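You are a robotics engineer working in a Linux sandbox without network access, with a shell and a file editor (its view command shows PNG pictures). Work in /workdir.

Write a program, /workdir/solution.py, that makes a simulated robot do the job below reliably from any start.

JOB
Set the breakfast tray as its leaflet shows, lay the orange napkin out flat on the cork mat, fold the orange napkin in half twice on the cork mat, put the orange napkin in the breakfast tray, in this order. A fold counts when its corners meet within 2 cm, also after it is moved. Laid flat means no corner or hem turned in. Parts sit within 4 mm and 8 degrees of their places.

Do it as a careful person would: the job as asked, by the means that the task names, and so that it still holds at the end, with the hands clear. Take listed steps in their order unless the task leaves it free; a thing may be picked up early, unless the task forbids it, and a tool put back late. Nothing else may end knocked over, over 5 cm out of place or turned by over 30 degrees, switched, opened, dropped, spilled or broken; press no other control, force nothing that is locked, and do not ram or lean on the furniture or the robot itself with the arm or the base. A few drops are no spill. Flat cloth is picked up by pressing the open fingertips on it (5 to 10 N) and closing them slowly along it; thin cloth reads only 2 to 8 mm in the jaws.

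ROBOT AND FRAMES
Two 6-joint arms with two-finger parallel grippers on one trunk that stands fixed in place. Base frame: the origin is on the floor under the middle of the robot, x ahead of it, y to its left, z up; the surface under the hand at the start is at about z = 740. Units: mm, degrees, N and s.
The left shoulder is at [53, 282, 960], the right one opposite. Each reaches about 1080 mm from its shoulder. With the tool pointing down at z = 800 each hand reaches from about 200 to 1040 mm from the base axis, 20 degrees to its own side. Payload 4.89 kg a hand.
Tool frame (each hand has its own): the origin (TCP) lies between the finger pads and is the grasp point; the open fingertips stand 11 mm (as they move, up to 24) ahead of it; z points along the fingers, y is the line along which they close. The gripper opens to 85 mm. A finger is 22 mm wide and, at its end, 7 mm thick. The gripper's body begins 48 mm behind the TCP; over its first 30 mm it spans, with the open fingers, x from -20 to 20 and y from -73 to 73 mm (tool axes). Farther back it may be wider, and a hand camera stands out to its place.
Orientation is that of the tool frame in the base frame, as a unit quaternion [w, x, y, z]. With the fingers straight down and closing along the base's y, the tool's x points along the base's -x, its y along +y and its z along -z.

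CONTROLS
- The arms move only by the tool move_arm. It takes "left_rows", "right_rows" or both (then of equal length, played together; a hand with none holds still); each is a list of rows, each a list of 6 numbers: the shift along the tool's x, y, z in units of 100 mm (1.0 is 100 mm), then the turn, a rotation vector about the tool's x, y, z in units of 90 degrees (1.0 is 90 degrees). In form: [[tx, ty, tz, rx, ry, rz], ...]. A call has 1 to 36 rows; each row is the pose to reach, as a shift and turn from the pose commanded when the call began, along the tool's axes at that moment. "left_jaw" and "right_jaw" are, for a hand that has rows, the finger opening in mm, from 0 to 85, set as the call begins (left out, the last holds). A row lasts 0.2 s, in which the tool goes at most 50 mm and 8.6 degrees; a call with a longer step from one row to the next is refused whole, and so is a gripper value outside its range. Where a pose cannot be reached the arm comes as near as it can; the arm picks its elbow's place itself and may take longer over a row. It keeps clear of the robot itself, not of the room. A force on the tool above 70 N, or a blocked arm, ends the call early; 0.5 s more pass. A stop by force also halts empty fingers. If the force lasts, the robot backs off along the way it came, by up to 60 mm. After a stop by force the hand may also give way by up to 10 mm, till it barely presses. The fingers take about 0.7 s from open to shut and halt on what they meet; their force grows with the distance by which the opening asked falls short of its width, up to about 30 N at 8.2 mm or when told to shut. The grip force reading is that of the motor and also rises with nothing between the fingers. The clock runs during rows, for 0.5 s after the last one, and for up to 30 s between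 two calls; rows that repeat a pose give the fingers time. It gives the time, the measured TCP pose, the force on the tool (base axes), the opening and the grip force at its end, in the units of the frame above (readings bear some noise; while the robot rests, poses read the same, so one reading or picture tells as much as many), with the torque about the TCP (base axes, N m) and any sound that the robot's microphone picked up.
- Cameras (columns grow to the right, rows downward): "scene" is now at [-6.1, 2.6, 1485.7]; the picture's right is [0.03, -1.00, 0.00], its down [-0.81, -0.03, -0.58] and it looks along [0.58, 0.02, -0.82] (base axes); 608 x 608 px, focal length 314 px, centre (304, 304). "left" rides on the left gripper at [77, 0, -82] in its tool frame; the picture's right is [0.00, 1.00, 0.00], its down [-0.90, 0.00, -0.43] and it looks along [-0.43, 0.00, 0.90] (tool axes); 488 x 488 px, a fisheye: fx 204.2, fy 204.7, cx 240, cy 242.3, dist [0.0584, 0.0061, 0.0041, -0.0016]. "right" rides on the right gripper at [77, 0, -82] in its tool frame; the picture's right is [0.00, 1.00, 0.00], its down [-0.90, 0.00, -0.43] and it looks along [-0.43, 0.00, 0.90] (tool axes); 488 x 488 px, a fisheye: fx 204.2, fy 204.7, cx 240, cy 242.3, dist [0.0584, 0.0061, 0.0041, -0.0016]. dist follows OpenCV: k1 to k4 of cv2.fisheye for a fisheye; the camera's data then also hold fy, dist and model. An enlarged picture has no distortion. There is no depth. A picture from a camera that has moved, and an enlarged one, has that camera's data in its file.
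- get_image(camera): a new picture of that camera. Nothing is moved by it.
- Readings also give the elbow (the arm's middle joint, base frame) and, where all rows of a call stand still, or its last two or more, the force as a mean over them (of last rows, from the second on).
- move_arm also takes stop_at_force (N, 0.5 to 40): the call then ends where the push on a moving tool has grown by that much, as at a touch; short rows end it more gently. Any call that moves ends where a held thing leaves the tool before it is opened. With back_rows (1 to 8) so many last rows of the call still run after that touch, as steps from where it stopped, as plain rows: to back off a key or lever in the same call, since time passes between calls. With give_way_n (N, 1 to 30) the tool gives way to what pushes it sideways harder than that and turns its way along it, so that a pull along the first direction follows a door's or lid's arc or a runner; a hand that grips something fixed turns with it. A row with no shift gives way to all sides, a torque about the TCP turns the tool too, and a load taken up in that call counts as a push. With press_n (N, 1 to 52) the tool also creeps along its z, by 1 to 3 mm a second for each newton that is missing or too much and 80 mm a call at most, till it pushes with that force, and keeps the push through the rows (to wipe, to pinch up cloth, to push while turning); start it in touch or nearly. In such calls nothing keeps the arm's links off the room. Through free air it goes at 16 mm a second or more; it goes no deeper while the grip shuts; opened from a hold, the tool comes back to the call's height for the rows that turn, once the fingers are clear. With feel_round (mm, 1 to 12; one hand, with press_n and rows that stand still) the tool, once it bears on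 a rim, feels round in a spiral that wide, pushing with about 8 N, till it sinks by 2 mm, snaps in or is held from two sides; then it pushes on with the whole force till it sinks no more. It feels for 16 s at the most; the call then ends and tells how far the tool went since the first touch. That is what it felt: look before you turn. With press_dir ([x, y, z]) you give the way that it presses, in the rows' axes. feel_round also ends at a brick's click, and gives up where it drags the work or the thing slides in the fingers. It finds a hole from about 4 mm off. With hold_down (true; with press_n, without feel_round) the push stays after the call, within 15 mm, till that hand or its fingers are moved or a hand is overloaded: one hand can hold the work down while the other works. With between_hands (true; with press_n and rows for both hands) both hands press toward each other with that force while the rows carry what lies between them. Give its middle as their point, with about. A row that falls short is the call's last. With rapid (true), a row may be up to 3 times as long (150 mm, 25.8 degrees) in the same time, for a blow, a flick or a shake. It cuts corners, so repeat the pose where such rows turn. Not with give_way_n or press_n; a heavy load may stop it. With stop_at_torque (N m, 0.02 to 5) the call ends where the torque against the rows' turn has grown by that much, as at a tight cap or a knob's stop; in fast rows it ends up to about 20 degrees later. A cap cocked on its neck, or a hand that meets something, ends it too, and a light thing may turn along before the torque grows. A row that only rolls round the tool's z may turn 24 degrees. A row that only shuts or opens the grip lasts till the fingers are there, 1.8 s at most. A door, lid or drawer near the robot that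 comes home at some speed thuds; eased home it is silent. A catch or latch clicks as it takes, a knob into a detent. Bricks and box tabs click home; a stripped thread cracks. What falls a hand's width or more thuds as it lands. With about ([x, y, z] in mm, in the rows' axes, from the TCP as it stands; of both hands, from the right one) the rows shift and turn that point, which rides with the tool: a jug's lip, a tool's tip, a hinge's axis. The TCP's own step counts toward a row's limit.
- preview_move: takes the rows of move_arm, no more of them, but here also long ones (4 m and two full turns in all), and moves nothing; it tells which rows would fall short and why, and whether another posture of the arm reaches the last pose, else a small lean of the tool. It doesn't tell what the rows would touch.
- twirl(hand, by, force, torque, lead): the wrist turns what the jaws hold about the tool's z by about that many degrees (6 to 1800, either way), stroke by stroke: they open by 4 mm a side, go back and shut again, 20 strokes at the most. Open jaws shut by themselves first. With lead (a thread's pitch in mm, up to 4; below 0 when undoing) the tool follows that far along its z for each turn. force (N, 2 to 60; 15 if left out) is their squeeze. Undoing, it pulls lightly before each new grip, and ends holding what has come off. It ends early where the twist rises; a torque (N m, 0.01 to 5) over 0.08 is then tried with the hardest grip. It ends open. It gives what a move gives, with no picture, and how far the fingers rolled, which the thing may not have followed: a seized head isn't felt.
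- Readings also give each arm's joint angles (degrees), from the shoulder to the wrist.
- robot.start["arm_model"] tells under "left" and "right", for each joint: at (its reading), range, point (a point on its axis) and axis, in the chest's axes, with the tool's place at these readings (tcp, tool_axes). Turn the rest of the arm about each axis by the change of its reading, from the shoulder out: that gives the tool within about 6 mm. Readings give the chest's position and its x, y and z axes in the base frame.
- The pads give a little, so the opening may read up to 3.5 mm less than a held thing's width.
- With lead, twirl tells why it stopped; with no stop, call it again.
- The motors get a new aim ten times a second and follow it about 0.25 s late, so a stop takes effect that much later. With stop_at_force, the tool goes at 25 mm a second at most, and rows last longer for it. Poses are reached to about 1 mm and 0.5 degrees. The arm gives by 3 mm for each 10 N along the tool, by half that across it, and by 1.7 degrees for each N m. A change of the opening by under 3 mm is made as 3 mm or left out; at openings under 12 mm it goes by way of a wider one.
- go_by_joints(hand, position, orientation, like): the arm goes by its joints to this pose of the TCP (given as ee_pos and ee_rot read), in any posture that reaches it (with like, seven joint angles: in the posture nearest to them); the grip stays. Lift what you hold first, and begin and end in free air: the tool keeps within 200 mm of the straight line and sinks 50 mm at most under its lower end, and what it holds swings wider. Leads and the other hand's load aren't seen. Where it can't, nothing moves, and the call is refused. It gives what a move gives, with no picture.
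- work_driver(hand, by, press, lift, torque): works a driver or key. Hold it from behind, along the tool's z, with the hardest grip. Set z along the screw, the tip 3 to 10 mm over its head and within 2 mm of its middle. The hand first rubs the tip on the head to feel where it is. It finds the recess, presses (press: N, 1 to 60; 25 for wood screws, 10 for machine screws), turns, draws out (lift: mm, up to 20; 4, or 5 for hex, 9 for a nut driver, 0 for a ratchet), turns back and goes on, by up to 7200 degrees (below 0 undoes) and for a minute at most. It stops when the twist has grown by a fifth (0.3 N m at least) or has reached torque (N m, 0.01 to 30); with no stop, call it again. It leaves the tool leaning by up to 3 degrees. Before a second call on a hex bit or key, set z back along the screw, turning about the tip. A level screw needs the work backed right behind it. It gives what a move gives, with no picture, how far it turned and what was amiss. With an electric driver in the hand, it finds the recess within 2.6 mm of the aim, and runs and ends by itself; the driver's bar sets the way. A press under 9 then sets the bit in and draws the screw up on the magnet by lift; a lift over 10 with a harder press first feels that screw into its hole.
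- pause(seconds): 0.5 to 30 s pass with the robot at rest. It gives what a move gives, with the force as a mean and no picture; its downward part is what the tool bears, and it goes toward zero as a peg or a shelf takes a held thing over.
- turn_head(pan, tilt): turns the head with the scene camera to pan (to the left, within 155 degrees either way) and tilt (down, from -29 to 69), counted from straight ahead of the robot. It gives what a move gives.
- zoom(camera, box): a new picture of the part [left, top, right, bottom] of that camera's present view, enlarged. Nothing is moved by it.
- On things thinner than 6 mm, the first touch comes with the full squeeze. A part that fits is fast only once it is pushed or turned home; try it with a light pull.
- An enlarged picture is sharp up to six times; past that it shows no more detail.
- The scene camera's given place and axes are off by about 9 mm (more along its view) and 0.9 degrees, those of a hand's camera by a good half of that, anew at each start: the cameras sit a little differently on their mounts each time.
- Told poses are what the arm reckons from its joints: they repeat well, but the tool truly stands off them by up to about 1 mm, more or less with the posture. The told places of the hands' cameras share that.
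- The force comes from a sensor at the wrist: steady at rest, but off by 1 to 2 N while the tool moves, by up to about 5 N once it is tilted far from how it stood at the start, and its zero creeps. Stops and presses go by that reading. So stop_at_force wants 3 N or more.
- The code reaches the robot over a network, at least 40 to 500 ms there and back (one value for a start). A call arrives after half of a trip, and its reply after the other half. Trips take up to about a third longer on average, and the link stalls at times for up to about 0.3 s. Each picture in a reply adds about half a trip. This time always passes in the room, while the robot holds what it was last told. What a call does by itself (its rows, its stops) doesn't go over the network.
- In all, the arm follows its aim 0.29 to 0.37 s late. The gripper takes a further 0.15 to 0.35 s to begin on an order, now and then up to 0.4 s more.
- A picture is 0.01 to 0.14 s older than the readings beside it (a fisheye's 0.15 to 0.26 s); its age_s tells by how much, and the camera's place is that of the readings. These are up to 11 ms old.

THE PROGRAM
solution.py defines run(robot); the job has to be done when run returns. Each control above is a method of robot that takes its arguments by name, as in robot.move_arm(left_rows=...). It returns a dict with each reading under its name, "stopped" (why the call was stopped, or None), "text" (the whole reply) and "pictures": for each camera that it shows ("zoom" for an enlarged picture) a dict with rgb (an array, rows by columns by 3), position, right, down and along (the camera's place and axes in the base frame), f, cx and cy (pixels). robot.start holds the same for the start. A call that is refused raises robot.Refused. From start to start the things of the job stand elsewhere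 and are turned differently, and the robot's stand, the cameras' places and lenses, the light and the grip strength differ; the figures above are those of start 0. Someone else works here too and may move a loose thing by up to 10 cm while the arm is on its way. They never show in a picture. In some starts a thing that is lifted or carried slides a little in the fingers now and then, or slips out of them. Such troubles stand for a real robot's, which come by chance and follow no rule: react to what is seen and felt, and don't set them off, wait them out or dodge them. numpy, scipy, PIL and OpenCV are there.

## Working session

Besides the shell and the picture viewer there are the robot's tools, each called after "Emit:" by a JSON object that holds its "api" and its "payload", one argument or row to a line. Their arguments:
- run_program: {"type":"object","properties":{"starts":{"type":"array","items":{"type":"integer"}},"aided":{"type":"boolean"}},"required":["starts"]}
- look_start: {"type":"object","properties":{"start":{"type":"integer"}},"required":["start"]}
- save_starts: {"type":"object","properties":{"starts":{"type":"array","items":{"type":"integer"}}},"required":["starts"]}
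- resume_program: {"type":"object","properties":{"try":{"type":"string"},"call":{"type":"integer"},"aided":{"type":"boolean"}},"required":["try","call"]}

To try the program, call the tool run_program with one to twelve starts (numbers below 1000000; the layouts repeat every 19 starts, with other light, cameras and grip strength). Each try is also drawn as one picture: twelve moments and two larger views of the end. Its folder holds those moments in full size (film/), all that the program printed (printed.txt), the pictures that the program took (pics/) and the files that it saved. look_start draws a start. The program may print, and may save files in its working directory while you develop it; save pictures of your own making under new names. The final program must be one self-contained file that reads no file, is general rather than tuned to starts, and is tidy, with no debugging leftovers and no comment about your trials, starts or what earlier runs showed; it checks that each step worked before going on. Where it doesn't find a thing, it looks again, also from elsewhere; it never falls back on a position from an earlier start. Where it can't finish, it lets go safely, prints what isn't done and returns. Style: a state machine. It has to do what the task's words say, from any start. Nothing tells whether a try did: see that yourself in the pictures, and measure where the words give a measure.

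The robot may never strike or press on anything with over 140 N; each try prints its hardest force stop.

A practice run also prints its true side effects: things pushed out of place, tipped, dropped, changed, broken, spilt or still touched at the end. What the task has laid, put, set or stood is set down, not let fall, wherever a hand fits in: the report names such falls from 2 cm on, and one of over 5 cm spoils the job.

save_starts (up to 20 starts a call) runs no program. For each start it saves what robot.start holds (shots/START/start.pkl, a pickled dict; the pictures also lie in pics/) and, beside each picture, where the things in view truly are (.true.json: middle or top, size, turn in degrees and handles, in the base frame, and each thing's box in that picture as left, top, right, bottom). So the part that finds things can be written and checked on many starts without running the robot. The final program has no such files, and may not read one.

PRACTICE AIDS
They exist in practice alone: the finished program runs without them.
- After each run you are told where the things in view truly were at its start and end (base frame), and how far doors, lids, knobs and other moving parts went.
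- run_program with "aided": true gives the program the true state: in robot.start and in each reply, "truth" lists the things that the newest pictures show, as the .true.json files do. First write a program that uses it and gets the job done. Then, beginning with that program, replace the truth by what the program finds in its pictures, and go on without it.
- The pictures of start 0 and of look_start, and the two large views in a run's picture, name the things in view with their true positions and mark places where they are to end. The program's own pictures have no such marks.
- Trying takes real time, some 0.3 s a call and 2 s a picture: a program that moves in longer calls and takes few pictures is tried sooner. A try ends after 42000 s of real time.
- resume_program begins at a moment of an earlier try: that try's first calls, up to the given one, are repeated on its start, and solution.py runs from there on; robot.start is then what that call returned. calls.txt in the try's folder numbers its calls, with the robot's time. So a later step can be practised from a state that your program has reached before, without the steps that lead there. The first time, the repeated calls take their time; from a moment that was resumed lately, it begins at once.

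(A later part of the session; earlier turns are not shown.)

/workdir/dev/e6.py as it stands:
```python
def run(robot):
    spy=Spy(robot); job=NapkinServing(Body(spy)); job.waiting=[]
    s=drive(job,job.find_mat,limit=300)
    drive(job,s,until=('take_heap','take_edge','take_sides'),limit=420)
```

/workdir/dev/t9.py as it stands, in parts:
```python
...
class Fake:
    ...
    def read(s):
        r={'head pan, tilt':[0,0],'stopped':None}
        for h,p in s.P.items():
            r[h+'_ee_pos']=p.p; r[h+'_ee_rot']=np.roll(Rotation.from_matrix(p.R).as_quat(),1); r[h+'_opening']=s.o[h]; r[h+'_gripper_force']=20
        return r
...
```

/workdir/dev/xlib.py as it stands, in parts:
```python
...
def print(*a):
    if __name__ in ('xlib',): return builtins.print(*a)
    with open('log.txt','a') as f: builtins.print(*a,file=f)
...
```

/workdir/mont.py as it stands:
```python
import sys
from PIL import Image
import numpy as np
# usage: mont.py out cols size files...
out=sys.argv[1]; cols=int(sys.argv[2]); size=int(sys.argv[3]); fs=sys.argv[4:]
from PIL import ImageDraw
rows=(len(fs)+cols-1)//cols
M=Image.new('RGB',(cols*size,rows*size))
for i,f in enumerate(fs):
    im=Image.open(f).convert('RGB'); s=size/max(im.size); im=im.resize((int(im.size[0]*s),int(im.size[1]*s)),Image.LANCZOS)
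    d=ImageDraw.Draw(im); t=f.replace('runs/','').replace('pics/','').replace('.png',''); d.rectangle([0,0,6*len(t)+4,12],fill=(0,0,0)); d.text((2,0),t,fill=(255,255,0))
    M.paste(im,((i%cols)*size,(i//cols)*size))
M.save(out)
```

View /workdir/pics/m.png

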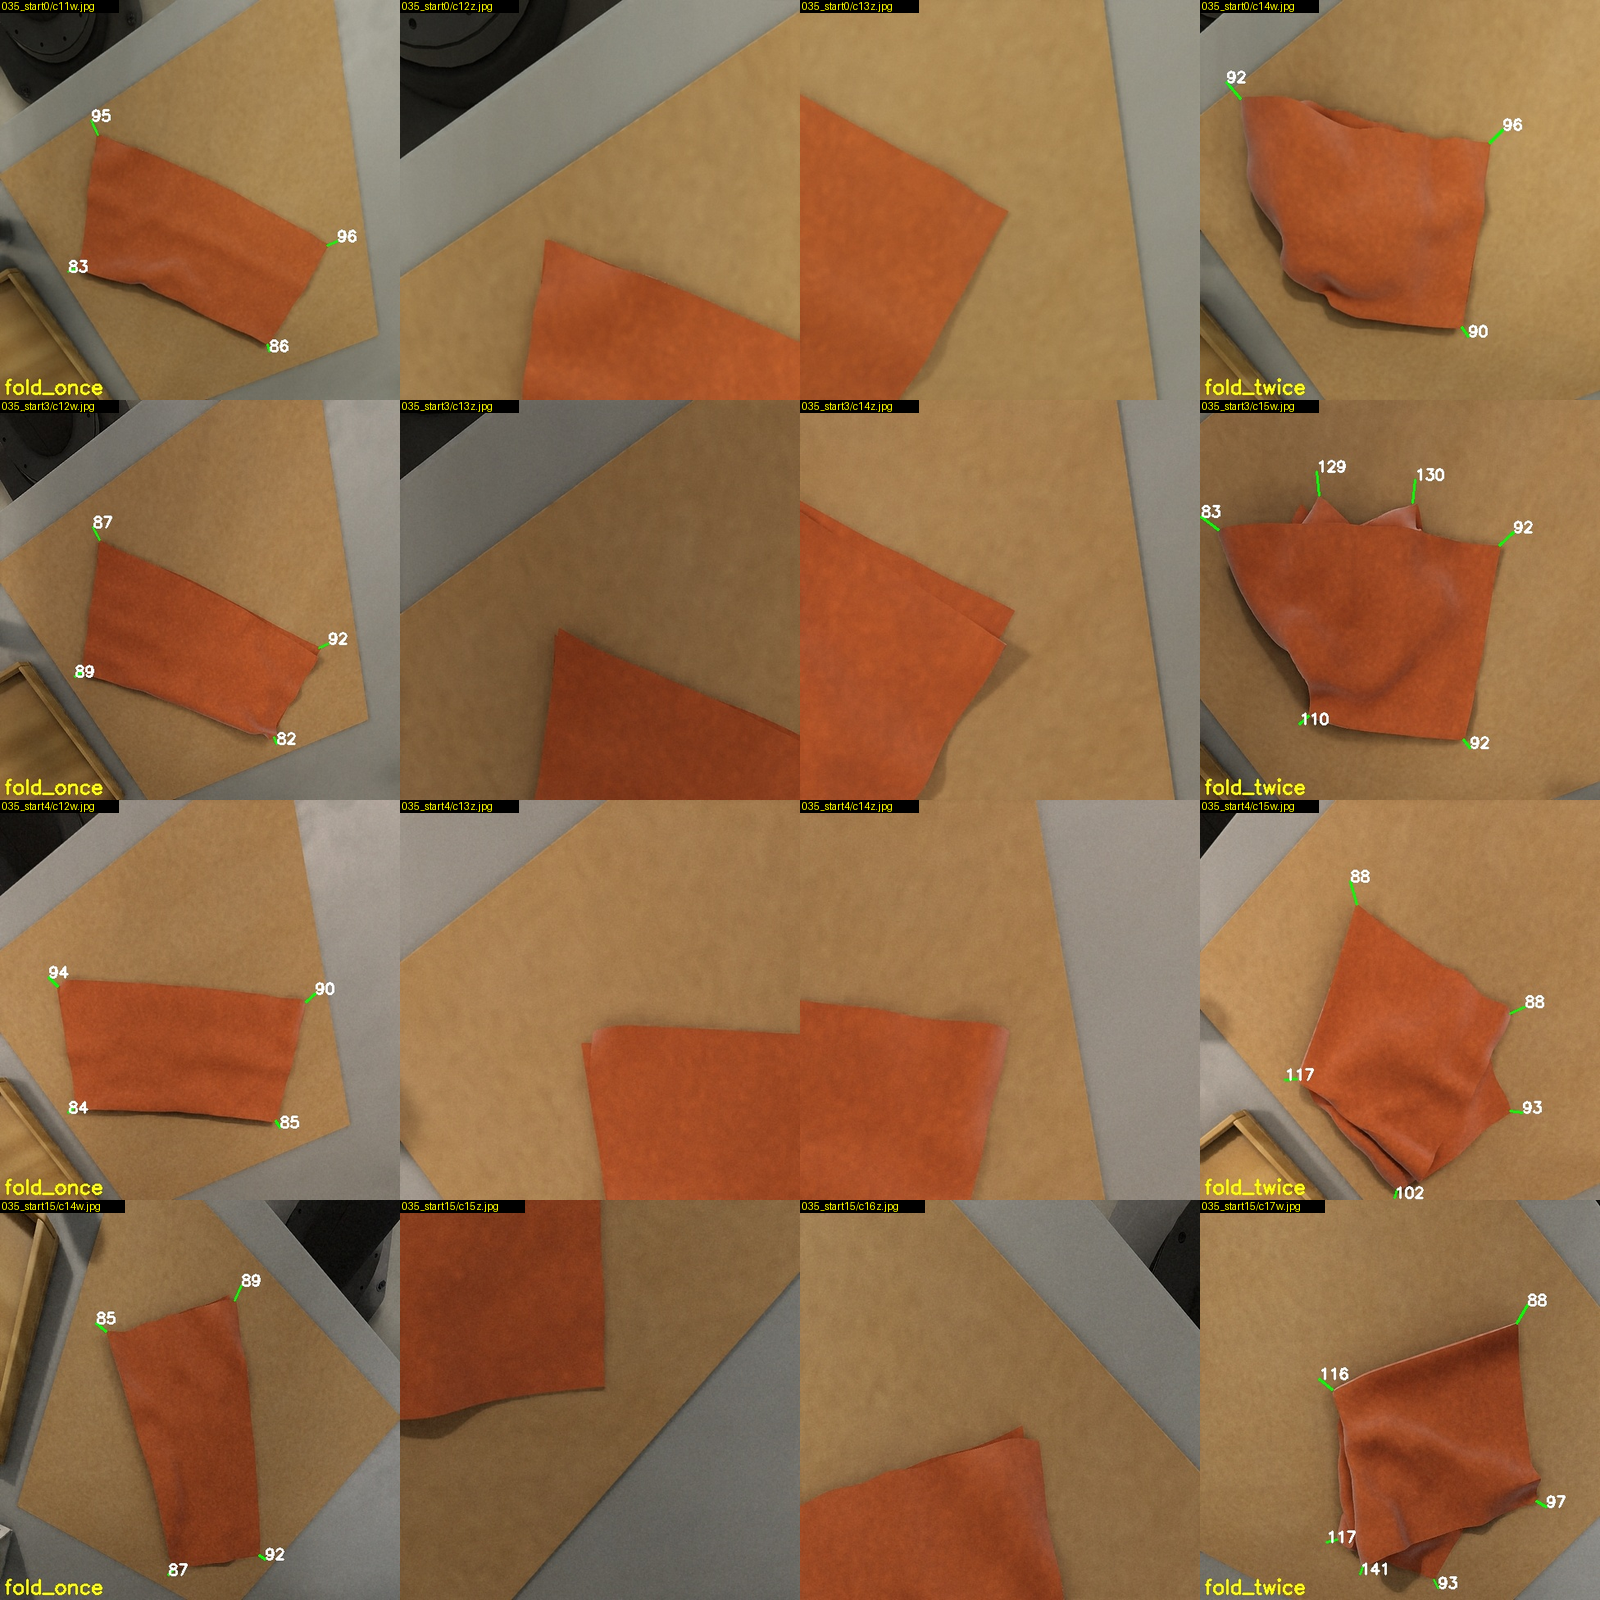

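```bash
cd /workdir
for n in 032_start6 032_start10 ; do ./lg $n | sed -n '/RESULT fold_once/,/RESULT check_sq/p' | cut -c1-170| grep -v 'jaw=85'; done; ./lg 020_start0 | cut -c1-170 | head -32
python3 - <<'P'
import glob,re,subprocess
fs=[]
for d in ('runs/032_start6','runs/032_start10'):
    for a in open(d+'/log.txt').read().split('STATE '):
        if a.startswith(('fold_once','check_sq')):
            m=int(re.findall(r'cloth (\d+)',a)[0]); fs.append('%s/c%02dw.jpg'%(d,m))
fs+=sorted(glob.glob('runs/020_start0/c*.jpg'))[:8]
subprocess.run(['python3','mont.py','pics/m.png','4','380']+fs)
P
```

```text
RESULT fold_once sides [149.6 300.8 144.9 295] gaps [3.7 3.9 1.7 0] | open 0.49 top 759.0 z [747. 748. 754. 752.] d01,12,23,30,02,13 [ 1.7 291.1 3.6 292.1 292.1 291]
STATE fold_twice
 [86 207.8s] r=9 r_jaw=40.0 l=9 l_jaw=40.0 | l [681,-27,810] o40.0 g0.0 | r [468,-557,1119] o40.3 g0.1 
 [87 209.0s] l=2 | l [681,-29,770] o40.0 g0.0 
 [88 210.3s] press_n=7.0 l=3 | l [681,-29,767] o40.3 g1.3 
 nap [[746,251,747],[745,250,748],[742,-41,754],[739,-41,753]] 0.49 758.0
 [89 211.6s] press_n=7.0 l=3 l_jaw=26.7 | l [682,-23,768] o26.6 g1.6 
 nap [[746,251,747],[745,250,748],[743,-41,752],[738,-42,751]] 0.49 758.0
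 [90 213.0s] press_n=7.0 l=3 l_jaw=13.3 | l [682,-16,769] o11.2 g0.0 
 nap [[746,251,747],[745,250,748],[739,-30,774],[728,-38,763]] 0.48 774.0
 [91 214.3s] press_n=7.0 l=3 l_jaw=0.0 | l [682,-10,769] o4.0 g12.4 
 nap [[746,251,747],[745,250,748],[730,-23,777],[723,-29,763]] 0.46 777.0
 [92 215.6s] l=2 | l [681,11,794] o3.6 g11.7 
 nap [[746,251,747],[745,250,748],[738,-4,791],[721,-6,788]] 0.44 791.0
 [93 218.7s] l=12 | l [681,176,825] o3.6 g11.7 
 nap [[746,251,747],[745,250,748],[741,162,819],[727,159,815]] 0.26 823.0
 [94 220.9s] l=7 | l [682,222,775] o4.0 g13.7 
 nap [[746,251,747],[745,250,748],[740,209,770],[726,204,764]] 0.24 796.0
 [95 222.8s] l=2 l_jaw=52.0 | l [681,222,775] o52.6 g0.0 
 nap [[746,251,747],[745,250,748],[742,256,753],[724,245,751]] 0.26 792.0
 [96 224.2s] l=3 | l [682,222,830] o52.6 g0.1 
 nap [[746,251,747],[745,250,748],[742,256,752],[728,246,752]] 0.26 775.0
 [97 227.5s] l=8 l_jaw=0.0 | l [700,205,801] o0.0 g28.3 
 [98 230.2s] l=10 | l [744,250,773] o0.0 g26.9 
 nap [[747,251,744],[745,251,745],[756,268,744],[762,267,744]] 0.28 759.0
 [99 232.6s] press_n=7.0 l=8 | l [744,250,770] o0.0 g27.3 
 nap [[747,251,743],[745,251,744],[756,268,743],[763,267,744]] 0.28 759.0
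 [100 234.1s] l=4 | l [743,250,806] o0.0 g27.4 
 nap [[746,251,744],[745,251,744],[761,268,744],[763,267,744]] 0.28 760.0
STATE check_square
 -> cloth 10 area 0.298 [([754,117],89),([763,268],90),([623,285],97),([596,246],122),([602,120],89)]
RESULT check_square sides [153.5 154.8 168.5 169] gaps [ 1.6 3.3 25.6 1] | open 0.28 top 760.0 z [744. 744. 744. 744.] d01,12,23,30,02,13 [ 1. 23.3 2.2 23.3 22.7 24]
RESULT fold_once sides [149. 298.9 151.2 301] gaps [2.1 0.4 1.9 5] | open 0.52 top 756.0 z [749. 745. 744. 756.] d01,12,23,30,02,13 [ 5.4 293. 13.4 290.2 290. 293]
STATE fold_twice
 [103 249.5s] r=11 r_jaw=40.0 l=11 l_jaw=40.0 | l [464,-29,810] o39.5 g0.1 | r [457,-586,1119] o40.3 g0.1 
 [104 250.6s] l=2 | l [463,-30,770] o39.5 g0.1 
 [105 251.8s] press_n=7.0 l=3 | l [463,-29,766] o40.0 g0.9 
 nap [[399,251,749],[401,254,745],[400,-39,744],[407,-39,756]] 0.52 756.0
 [106 253.1s] press_n=7.0 l=3 l_jaw=26.7 | l [464,-23,767] o24.7 g0.7 
 nap [[398,249,749],[401,254,746],[406,-41,748],[423,-36,764]] 0.51 764.0
 [107 254.4s] press_n=7.0 l=3 l_jaw=13.3 | l [464,-17,768] o12.7 g1.8 
 nap [[397,246,749],[401,254,746],[416,-41,753],[444,-7,775]] 0.5 775.0
 [108 256.2s] press_n=7.0 l=3 l_jaw=0.0 | l [463,-10,768] o7.5 g28.7 
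 nap [[397,246,749],[401,254,746],[419,-32,759],[444,2,772]] 0.49 774.0
 [109 257.3s] l=2 | l [463,9,794] o7.5 g27.4 
 nap [[397,246,749],[401,254,746],[416,-6,788],[440,27,792]] 0.46 797.0
 [110 260.4s] l=12 | l [464,176,826] o7.5 g27.7 
 nap [[397,247,748],[401,254,746],[383,30,751],[443,200,799]] 0.36 816.0
 [111 262.5s] l=7 | l [464,221,775] o7.5 g28.2 
 nap [[397,247,748],[401,254,746],[363,93,744],[437,240,746]] 0.33 783.0
 [112 264.4s] l=2 l_jaw=52.0 | l [464,221,775] o52.0 g0.1 
 nap [[397,247,748],[401,254,745],[362,93,748],[436,243,746]] 0.34 784.0
 [113 265.7s] l=3 | l [463,221,829] o52.0 g0.1 
 nap [[397,247,748],[401,254,745],[362,93,746],[435,243,746]] 0.34 785.0
 [114 269.0s] l=8 l_jaw=0.0 | l [446,205,802] o0.0 g24.3 
 [115 271.6s] l=10 | l [401,248,773] o0.0 g24.3 
 nap [[388,267,744],[401,254,744],[354,99,744],[393,275,744]] 0.32 782.0
 [116 273.9s] press_n=7.0 l=8 | l [401,248,769] o0.0 g24.9 
 nap [[388,267,743],[401,254,743],[353,99,744],[388,276,744]] 0.32 782.0
 [117 275.4s] l=4 | l [400,248,807] o0.0 g24.5 
 nap [[388,267,744],[401,254,744],[353,99,744],[390,278,744]] 0.32 782.0
STATE check_square
 -> cloth 13 area 0.341 [([391,61],87),([531,134],121),([539,256],86),([427,280],133),([388,283],103),([354,98],87)]
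RESULT check_square sides [187.2 118.8 172.4 237] gaps [ 1.3 0.5 14.7 29. ] | open 0.32 top 782.0 z [744. 744. 744. 744.] d01,12,23,30,02,13 [ 18.4 162.3 182.8 11.2 171.6
 nap [[592,49,744],[794,259,745],[794,264,751],[586,57,745]] 0.5 757.0
TEST 40 7 3 1.5
 [2 184.9s] l=21 l_jaw=40.0 r=21 r_jaw=40.0 | l [459,580,1119] o40.3 g0.1 | r [644,16,796] o40.3 g0.1 
 [3 186.2s] r=2 | r [646,15,770] o40.3 g0.1 
 [4 187.6s] press_n=7 r=3 | r [646,15,766] o40.7 g1.4 
 [5 189.1s] press_n=7 r=3 r_jaw=26.7 | r [651,20,767] o27.5 g0.6 
 nap [[601,40,744],[794,259,745],[794,263,750],[590,54,744]] 0.49 757.0
 [6 191.1s] press_n=7 r=3 r_jaw=13.3 | r [656,25,768] o12.8 g0.6 
 nap [[608,36,746],[793,258,745],[793,263,750],[595,49,744]] 0.48 761.0
 [7 192.6s] press_n=7 r=3 r_jaw=0.0 | r [660,29,768] o5.2 g5.5 
 nap [[619,33,752],[793,258,745],[793,263,751],[601,46,744]] 0.47 767.0
 [8 194.5s] r=2 | r [672,43,793] o3.1 g29.8 
 nap [[634,44,771],[794,258,745],[793,263,751],[612,55,773]] 0.45 790.0
 [11 198.5s] r=11 | r [783,154,826] o3.1 g30.2 
 nap [[749,153,801],[794,258,745],[794,263,751],[722,163,811]] 0.28 820.0
 nap [[749,153,801],[794,258,745],[794,263,751],[722,163,810]] 0.28 820.0
 [13 201.2s] r=7 | r [812,184,777] o3.1 g29.7 
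 nap [[776,188,752],[794,258,745],[794,263,751],[752,201,759]] 0.26 772.0
 nap [[776,188,752],[794,258,745],[794,263,751],[752,202,759]] 0.26 772.0
 [15 204.2s] r=1 r_jaw=50.0 | r [811,184,778] o50.4 g0.1 
 nap [[801,249,759],[794,259,744],[794,263,748],[796,266,756]] 0.27 765.0
 [16 205.8s] r=4 | r [811,184,834] o50.4 g0.1 
 [18 212.1s] r=25 r_jaw=85.0 l=25 l_jaw=85.0 | l [868,133,917] o84.8 g0.1 | r [459,-581,1124] o85.3 g0.1 
 -> cloth 5 area 0.267 [([689,167],89),([798,269],89),([899,159],85),([793,58],89)]
RESULT x sides [144.1 150.4 155.7 151] gaps [1.9 4.1 1.6 0] | open 0.27 top 765.0 z [759. 744. 748. 756.] d01,12,23,30,02,13 [19.3 5.7 8.8 18. 19.1 14. ]
```

View /workdir/pics/m.png

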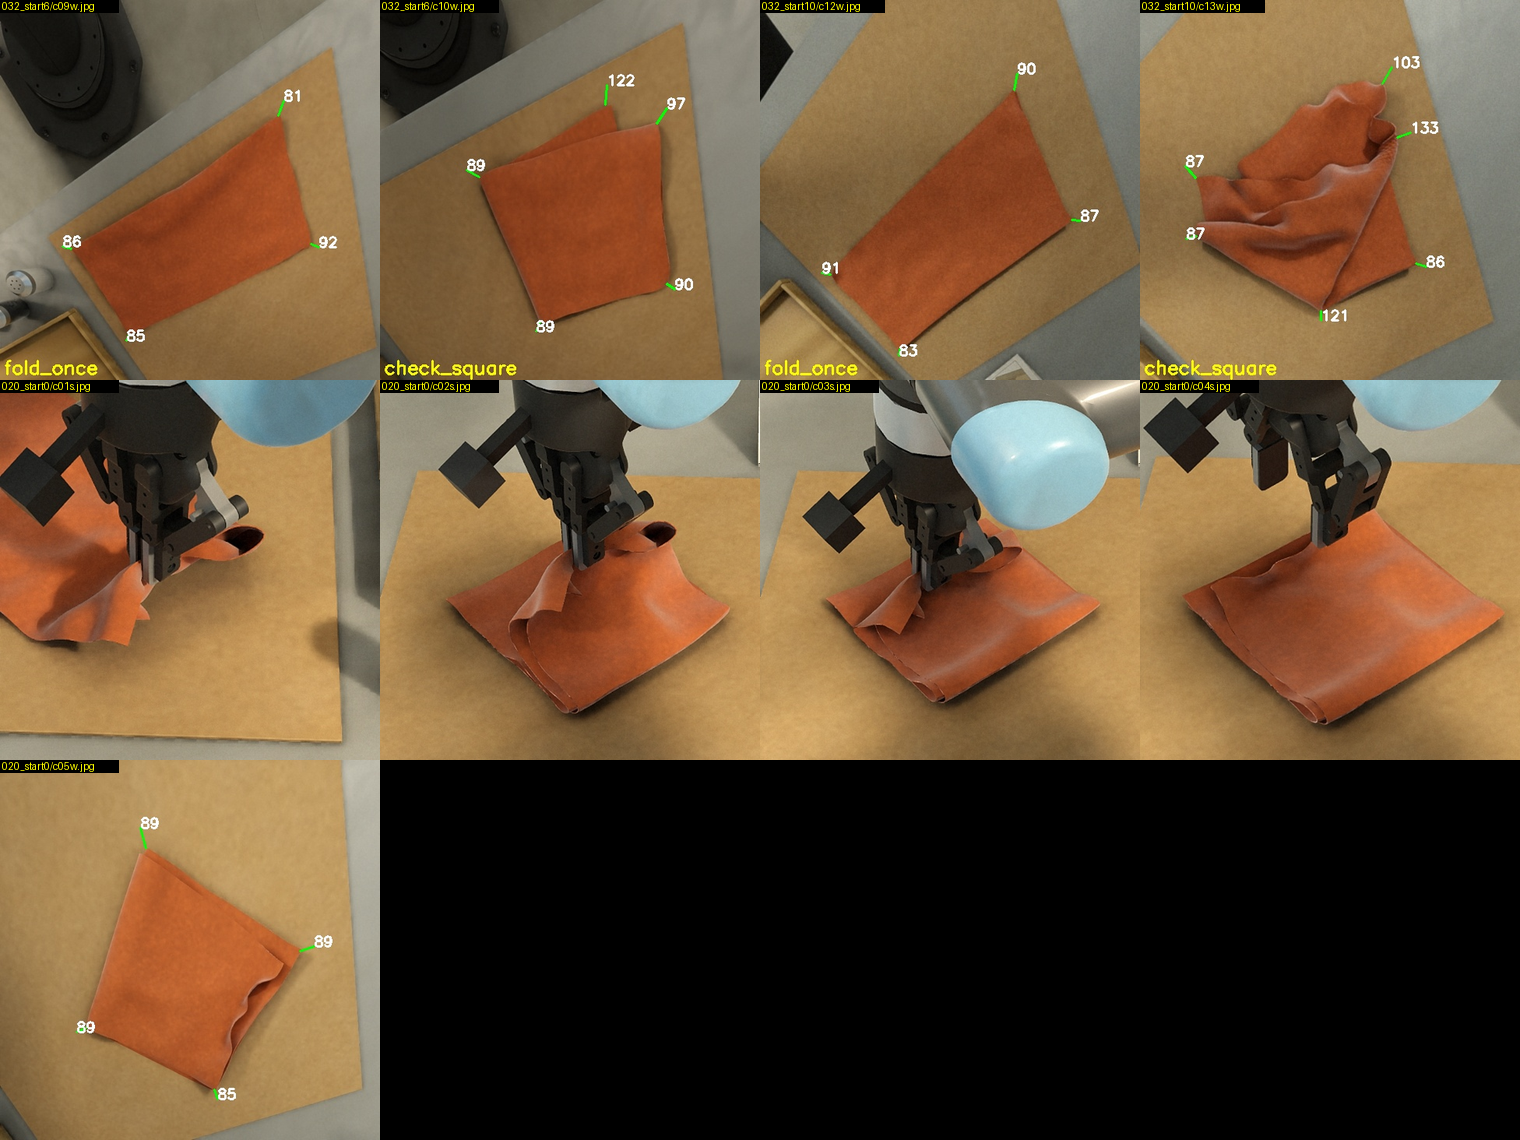

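```bash
cd /workdir
python3 - <<'P'
import re,pickle,glob
for n in (0,4,9,10):
    e,m,t=pickle.load(open('runs/035_start%d/cal.pkl'%n,'rb')); st=''
    for l in open('runs/035_start%d/log.txt'%n):
        if l.startswith('STATE'): st=l.split()[1]
        for h,x,y,z,F in re.findall(r'\| ([lr]) \[([-\d.]+), ([-\d.]+), ([-\d.]+)\][^F]*F(\[[^]]*\])',l):
            if float(y)-m[1]<-170 and float(z)<800: print(n,st,l[:14],h,round(float(x)-m[0]),round(float(y)-m[1]),z,F)
P
grep -h "RESULT inspect" runs/035_*/log.txt | grep -E "open (0.9|1)" | sed 's/RESULT inspect_napkin//; s/d01.*//; s/  */ /g'; ./lg 035_start10 | sed -n '/STATE spread/,$p' | cut -c1-200 | head -50
```

```text
0 lay_across   [56 137.4s r r 33 -194 792.1 [0.2, 2.2, -0.2]
0 lay_across   [57 139.3s r r 67 -203 773.4 [-0.6, 2.5, 0.7]
0 inspect_napkin   [62 148.8s r r 67 -203 772.6 [0.0, 1.3, 0.2]
0 take_sides   [67 163.6s r r 78 -211 767.8 [0.1, 0.8, 0.4]
0 take_sides   [68 165.1s r r 79 -211 763.7 [-0.2, 0.6, 9.6]
0 take_sides   [69 167.7s r r 78 -211 766.0 [-0.7, 1.5, 7.0]
0 take_sides   [70 174.0s r r 78 -211 765.8 [-0.5, -0.4, 7.0]
4 lay_across   [84 226.4s r r 61 -202 792.7 [0.2, 1.6, -0.1]
4 lay_across   [85 228.5s r r 94 -213 773.4 [-0.1, 3.0, 0.8]
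4 lay_across   [98 266.0s r r 77 -173 791.1 [-0.1, 1.3, 0.3]
4 lay_across   [99 268.0s r r 113 -172 772.6 [-0.1, 0.7, 0.3]
4 lay_across   [100 270.0s  r 113 -172 772.7 [-0.1, 0.4, 0.4]
9 lay_across   [56 145.3s r r 25 -223 791.6 [0.0, 2.9, 3.4]
9 lay_across   [57 147.2s r r 62 -226 788.8 [-6.6, 6.3, 28.2]
9 inspect_napkin   [58 150.0s r r 62 -226 788.1 [-0.4, 0.4, 0.1]
9 lay_across   [107 302.1s  r 36 -193 793.9 [0.8, 2.1, -0.4]
9 lay_across   [108 304.0s  r 68 -201 772.9 [-0.1, 1.4, 0.0]
9 inspect_napkin   [113 313.4s  r 68 -201 772.8 [0.2, 0.3, -0.6]
10 lay_across   [56 132.2s r r 92 -198 791.5 [0.4, 2.2, -0.1]
10 lay_across   [57 133.9s r r 126 -208 773.0 [0.3, 3.4, 0.3]
10 inspect_napkin   [62 142.3s r r 127 -209 773.7 [0.5, 1.9, 0.5]
10 take_sides   [68 157.4s r r 139 -204 766.8 [0.0, 0.4, -0.3]
10 take_sides   [69 158.7s r r 140 -203 765.8 [-0.3, 0.8, 7.6]
10 take_sides   [70 161.2s r r 140 -202 768.0 [0.5, 1.8, 8.7]
10 take_sides   [71 163.6s r r 139 -203 766.9 [0.6, 0.4, 4.1]
 sides [299.6 284.7 296.8 292.7] gaps [3.3 9.3 1.9 5.9] | open 0.97 top 754.0 z [744. 744. 744. 744.] 
 sides [300.8 289.6 296.6 291.1] gaps [4.8 8.6 3. 5.1] | open 0.98 top 756.0 z [744. 744. 744. 744.] 
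 sides [297.8 292.7 302.8 292.2] gaps [7.3 9. 7.3 4.5] | open 0.99 top 756.0 z [744. 744. 744. 747.] 
 sides [297.3 293.3 303.4 290.8] gaps [ 7.7 10. 7.6 3.9] | open 0.99 top 756.0 z [744. 744. 744. 747.] 
 sides [298.9 287.3 298.4 294.3] gaps [13.2 6.1 6.4 3.8] | open 0.97 top 765.0 z [754. 745. 744. 765.] 
 sides [299.5 288.9 297.9 292.6] gaps [12.5 6.3 5.8 2.3] | open 0.97 top 765.0 z [754. 745. 744. 765.] 
 sides [299. 284.6 299.1 290.8] gaps [ 6. 11.7 2.9 10.5] | open 0.96 top 754.0 z [744. 744. 749. 744.] 
 sides [300.8 283.8 298.3 292.8] gaps [ 6.4 10.3 2.1 11.7] | open 0.96 top 756.0 z [744. 744. 747. 744.] 
 sides [300.4 286.2 299.7 292.7] gaps [8.8 7.3 0.2 6.4] | open 0.97 top 754.0 z [744. 744. 747. 744.] 
 sides [298.1 278.5 298.5 298.3] gaps [10.3 0.4 7.1 3.8] | open 0.95 top 757.0 z [744. 744. 748. 755.] 
 sides [299.4 281.1 299. 298.7] gaps [7.6 0.4 6.6 5. ] | open 0.98 top 755.0 z [744. 744. 748. 755.] 
 sides [300.6 294.2 299.9 289.2] gaps [7.4 7.7 5.5 3.3] | open 0.99 top 753.0 z [744. 744. 744. 744.] 
 sides [298. 292. 300. 291.8] gaps [9.5 3. 6.5 3.2] | open 0.99 top 756.0 z [744. 744. 756. 744.] 
 sides [298.2 294.5 303.6 294. ] gaps [10.3 6.4 3.8 2.7] | open 0.98 top 756.0 z [756. 745. 744. 756.] 
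 sides [299.6 294.7 302.5 292.9] gaps [10.2 6.6 4.1 3.2] | open 0.99 top 756.0 z [756. 745. 744. 756.] 
STATE spread
 [72 165.3s] r=4 l=4 | l [461,158,913] o2.1 g34.0 | r [601,-76,912] o2.3 g33.9 
 nap [[528,-32,744],[582,187,757],[448,160,847],[583,-81,848]] 0.35 906.0
 [73 167.8s] r=9 l=9 | l [509,257,997] o2.1 g34.2 | r [509,-8,999] o2.3 g33.5 
 nap [[510,-26,787],[502,237,770],[493,267,933],[488,-2,935]] 0.12 993.0
 [74 170.2s] stop_at_force=3.5 l=33 r=33 | l [509,270,997] o2.1 g33.9 | r [509,-21,998] o2.3 g34.1 
 TEXT stopped in row 9 (left hand): the force on the tool changed by as much as was asked; the commanded pose now lies on the row's line,as far along as the tool got
 nap [[517,-24,788],[514,236,772],[493,274,933],[490,-15,934]] 0.09 988.0
 -> TAUT gain 21 span 287 [-0,-2,0] [0,2,-0]
 [75 173.7s] l=14 r=14 | l [252,268,832] o2.1 g34.1 | r [253,-19,830] o2.3 g33.4 
 nap [[415,-28,752],[426,231,756],[238,272,767],[234,-14,766]] 0.64 821.0
 [76 174.6s] l=7 r=7 | l [249,268,831] o2.1 g34.0 | r [238,-18,827] o2.3 g33.7 
 TEXT left hand out of reach,approached as far as the arm can: row 1 (row 1: the arm would meet the robot's body; short by 12.0 mm and 0.0 degrees)
 nap [[404,-31,752],[419,229,756],[234,273,767],[219,-13,763]] 0.64 819.0
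STATE inspect_napkin
 [77 175.7s] l=2 r=2 | l [249,269,831] o2.1 g33.9 | r [238,-18,809] o2.3 g34.0 
 TEXT left hand out of reach,approached as far as the arm can: row 1 (row 1: the arm would meet the robot's body; short by 19.0 mm and 0.0 degrees)
 nap [[403,-31,752],[419,229,756],[237,276,767],[221,-11,744]] 0.64 819.0
 [78 177.5s] l=2 l_jaw=52.0 r=2 r_jaw=52.0 | l [249,268,831] o52.5 g0.0 | r [238,-18,810] o52.5 g0.0 
 nap [[388,-33,752],[415,227,756],[227,286,656],[220,15,610]] 0.64 756.0
 [79 178.6s] l=2 r=2 | l [249,269,831] o52.5 g0.0 | r [238,-18,830] o52.5 g0.0 
 nap [[388,-33,752],[415,227,756],[223,285,656],[229,15,610]] 0.63 756.0
 [80 184.3s] r=25 r_jaw=85.0 l=25 l_jaw=85.0 | l [440,73,1041] o85.3 g0.1 | r [455,-586,1119] o85.3 g0.0 
 nap [[388,-33,752],[415,227,756],[223,285,656],[226,15,610]] 0.63 756.0
 -> cloth 7 area 0.616 [([388,-37],88),([238,274],83),([237,-13],95)]
RESULT inspect_napkin sides [156.2 290.8 212.3 290. ] gaps [ 1.7 23.9 3.3 2] | open 0.63 top 756.0 z [752. 756. 656. 610.] d01,12,23,30,02,13 [261.4 224.1 273.9 220.7 370.9 319]
STATE take_sides
 [82 190.1s] l=21 l_jaw=42.0 r=21 r_jaw=42.0 | l [299,257,809] o42.4 g0.0 | r [298,-16,809] o42.1 g0.2 
 [83 191.2s] l=2 r=2 | l [300,258,770] o42.9 g0.0 | r [299,-15,770] o42.1 g0.1 
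 nap [[388,-33,752],[415,227,756],[222,285,656],[226,15,610]] 0.63 756.0
 [84 192.5s] press_n=7.0 l=3 r=3 | l [300,258,766] o42.9 g0.2 | r [300,-15,766] o42.1 g1.4 
 nap [[388,-33,752],[415,227,756],[222,286,656],[226,15,610]] 0.63 756.0
 [85 193.9s] press_n=7.0 l=3 l_jaw=14.0 r=3 r_jaw=14.0 | l [302,257,768] o22.1 g2.3 | r [300,-15,768] o14.3 g2.4 
 TEXT stopped in row 1 (left hand): the force on the tool passed its limit at 90 N (the readings are from after the stop); the commanded pose is now the measured one
 nap [[374,-33,752],[405,233,756],[234,279,641],[226,-6,622]] 0.61 758.0
 [86 196.6s] l=3 l_jaw=0.0 r=3 r_jaw=0.0 | l [300,257,768] o0.0 g27.1 | r [300,-15,768] o2.1 g33.8 
 nap [[368,-33,751],[400,234,755],[230,278,638],[230,-9,621]] 0.58 760.0
STATE inspect_napkin
 [87 199.3s] l=2 l_jaw=52.0 r=2 r_jaw=52.0 | l [301,257,767] o52.5 g0.1 | r [300,-15,767] o52.0 g0.1 
 nap [[385,-26,752],[396,233,755],[227,280,635],[229,3,605]] 0.59 755.0
 [88 200.8s] l=4 r=4 | l [301,258,830] o52.5 g0.1 | r [300,-15,830] o52.0 g0.1 
 nap [[385,-26,752],[396,233,755],[227,280,635],[228,3,605]] 0.59 755.0
 [89 205.7s] r=21 r_jaw=85.0 l=21 l_jaw=85.0 | l [378,66,1039] o85.3 g0.1 | r [456,-585,1120] o84.8 g0.0 
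 -> cloth 8 area 0.582 [([386,-31],88),([238,271],82),([236,-17],96)]
RESULT inspect_napkin sides [155.8 290.5 190.3 292] gaps [ 1.5 23.6 2.8 5] | open 0.59 top 755.0 z [752. 755. 635. 605.] d01,12,23,30,02,13 [259.3 212.5 278.6 217. 363.7 321]
STATE take_sides
 [91 211.7s] l=21 l_jaw=42.0 r=21 r_jaw=42.0 | l [300,259,810] o42.4 g0.2 | r [296,-15,812] o42.4 g0.1 
 [92 212.8s] l=2 r=2 | l [300,258,770] o42.4 g0.1 | r [297,-16,769] o42.4 g0.1 
 nap [[385,-26,752],[396,233,755],[227,280,635],[229,3,605]] 0.59 755.0
 [93 214.1s] press_n=7.0 l=3 r=3 | l [299,258,766] o42.4 g0.0 | r [298,-16,766] o42.9 g1.1 
```

```bash
cd /workdir; python3 mont.py pics/m.png 8 240 $(ls runs/035_start2/c*w.jpg | sed -n '3,10p') $(ls runs/035_start9/c*w.jpg | sed -n '3,10p') $(ls runs/035_start13/c*w.jpg | sed -n '3,10p') $(ls runs/035_start4/c*w.jpg | sed -n '3,10p') $(ls runs/035_start11/c*w.jpg | sed -n '4,11p') $(ls runs/035_start15/c*w.jpg | sed -n '4,11p')
```

```text
(no output)
```

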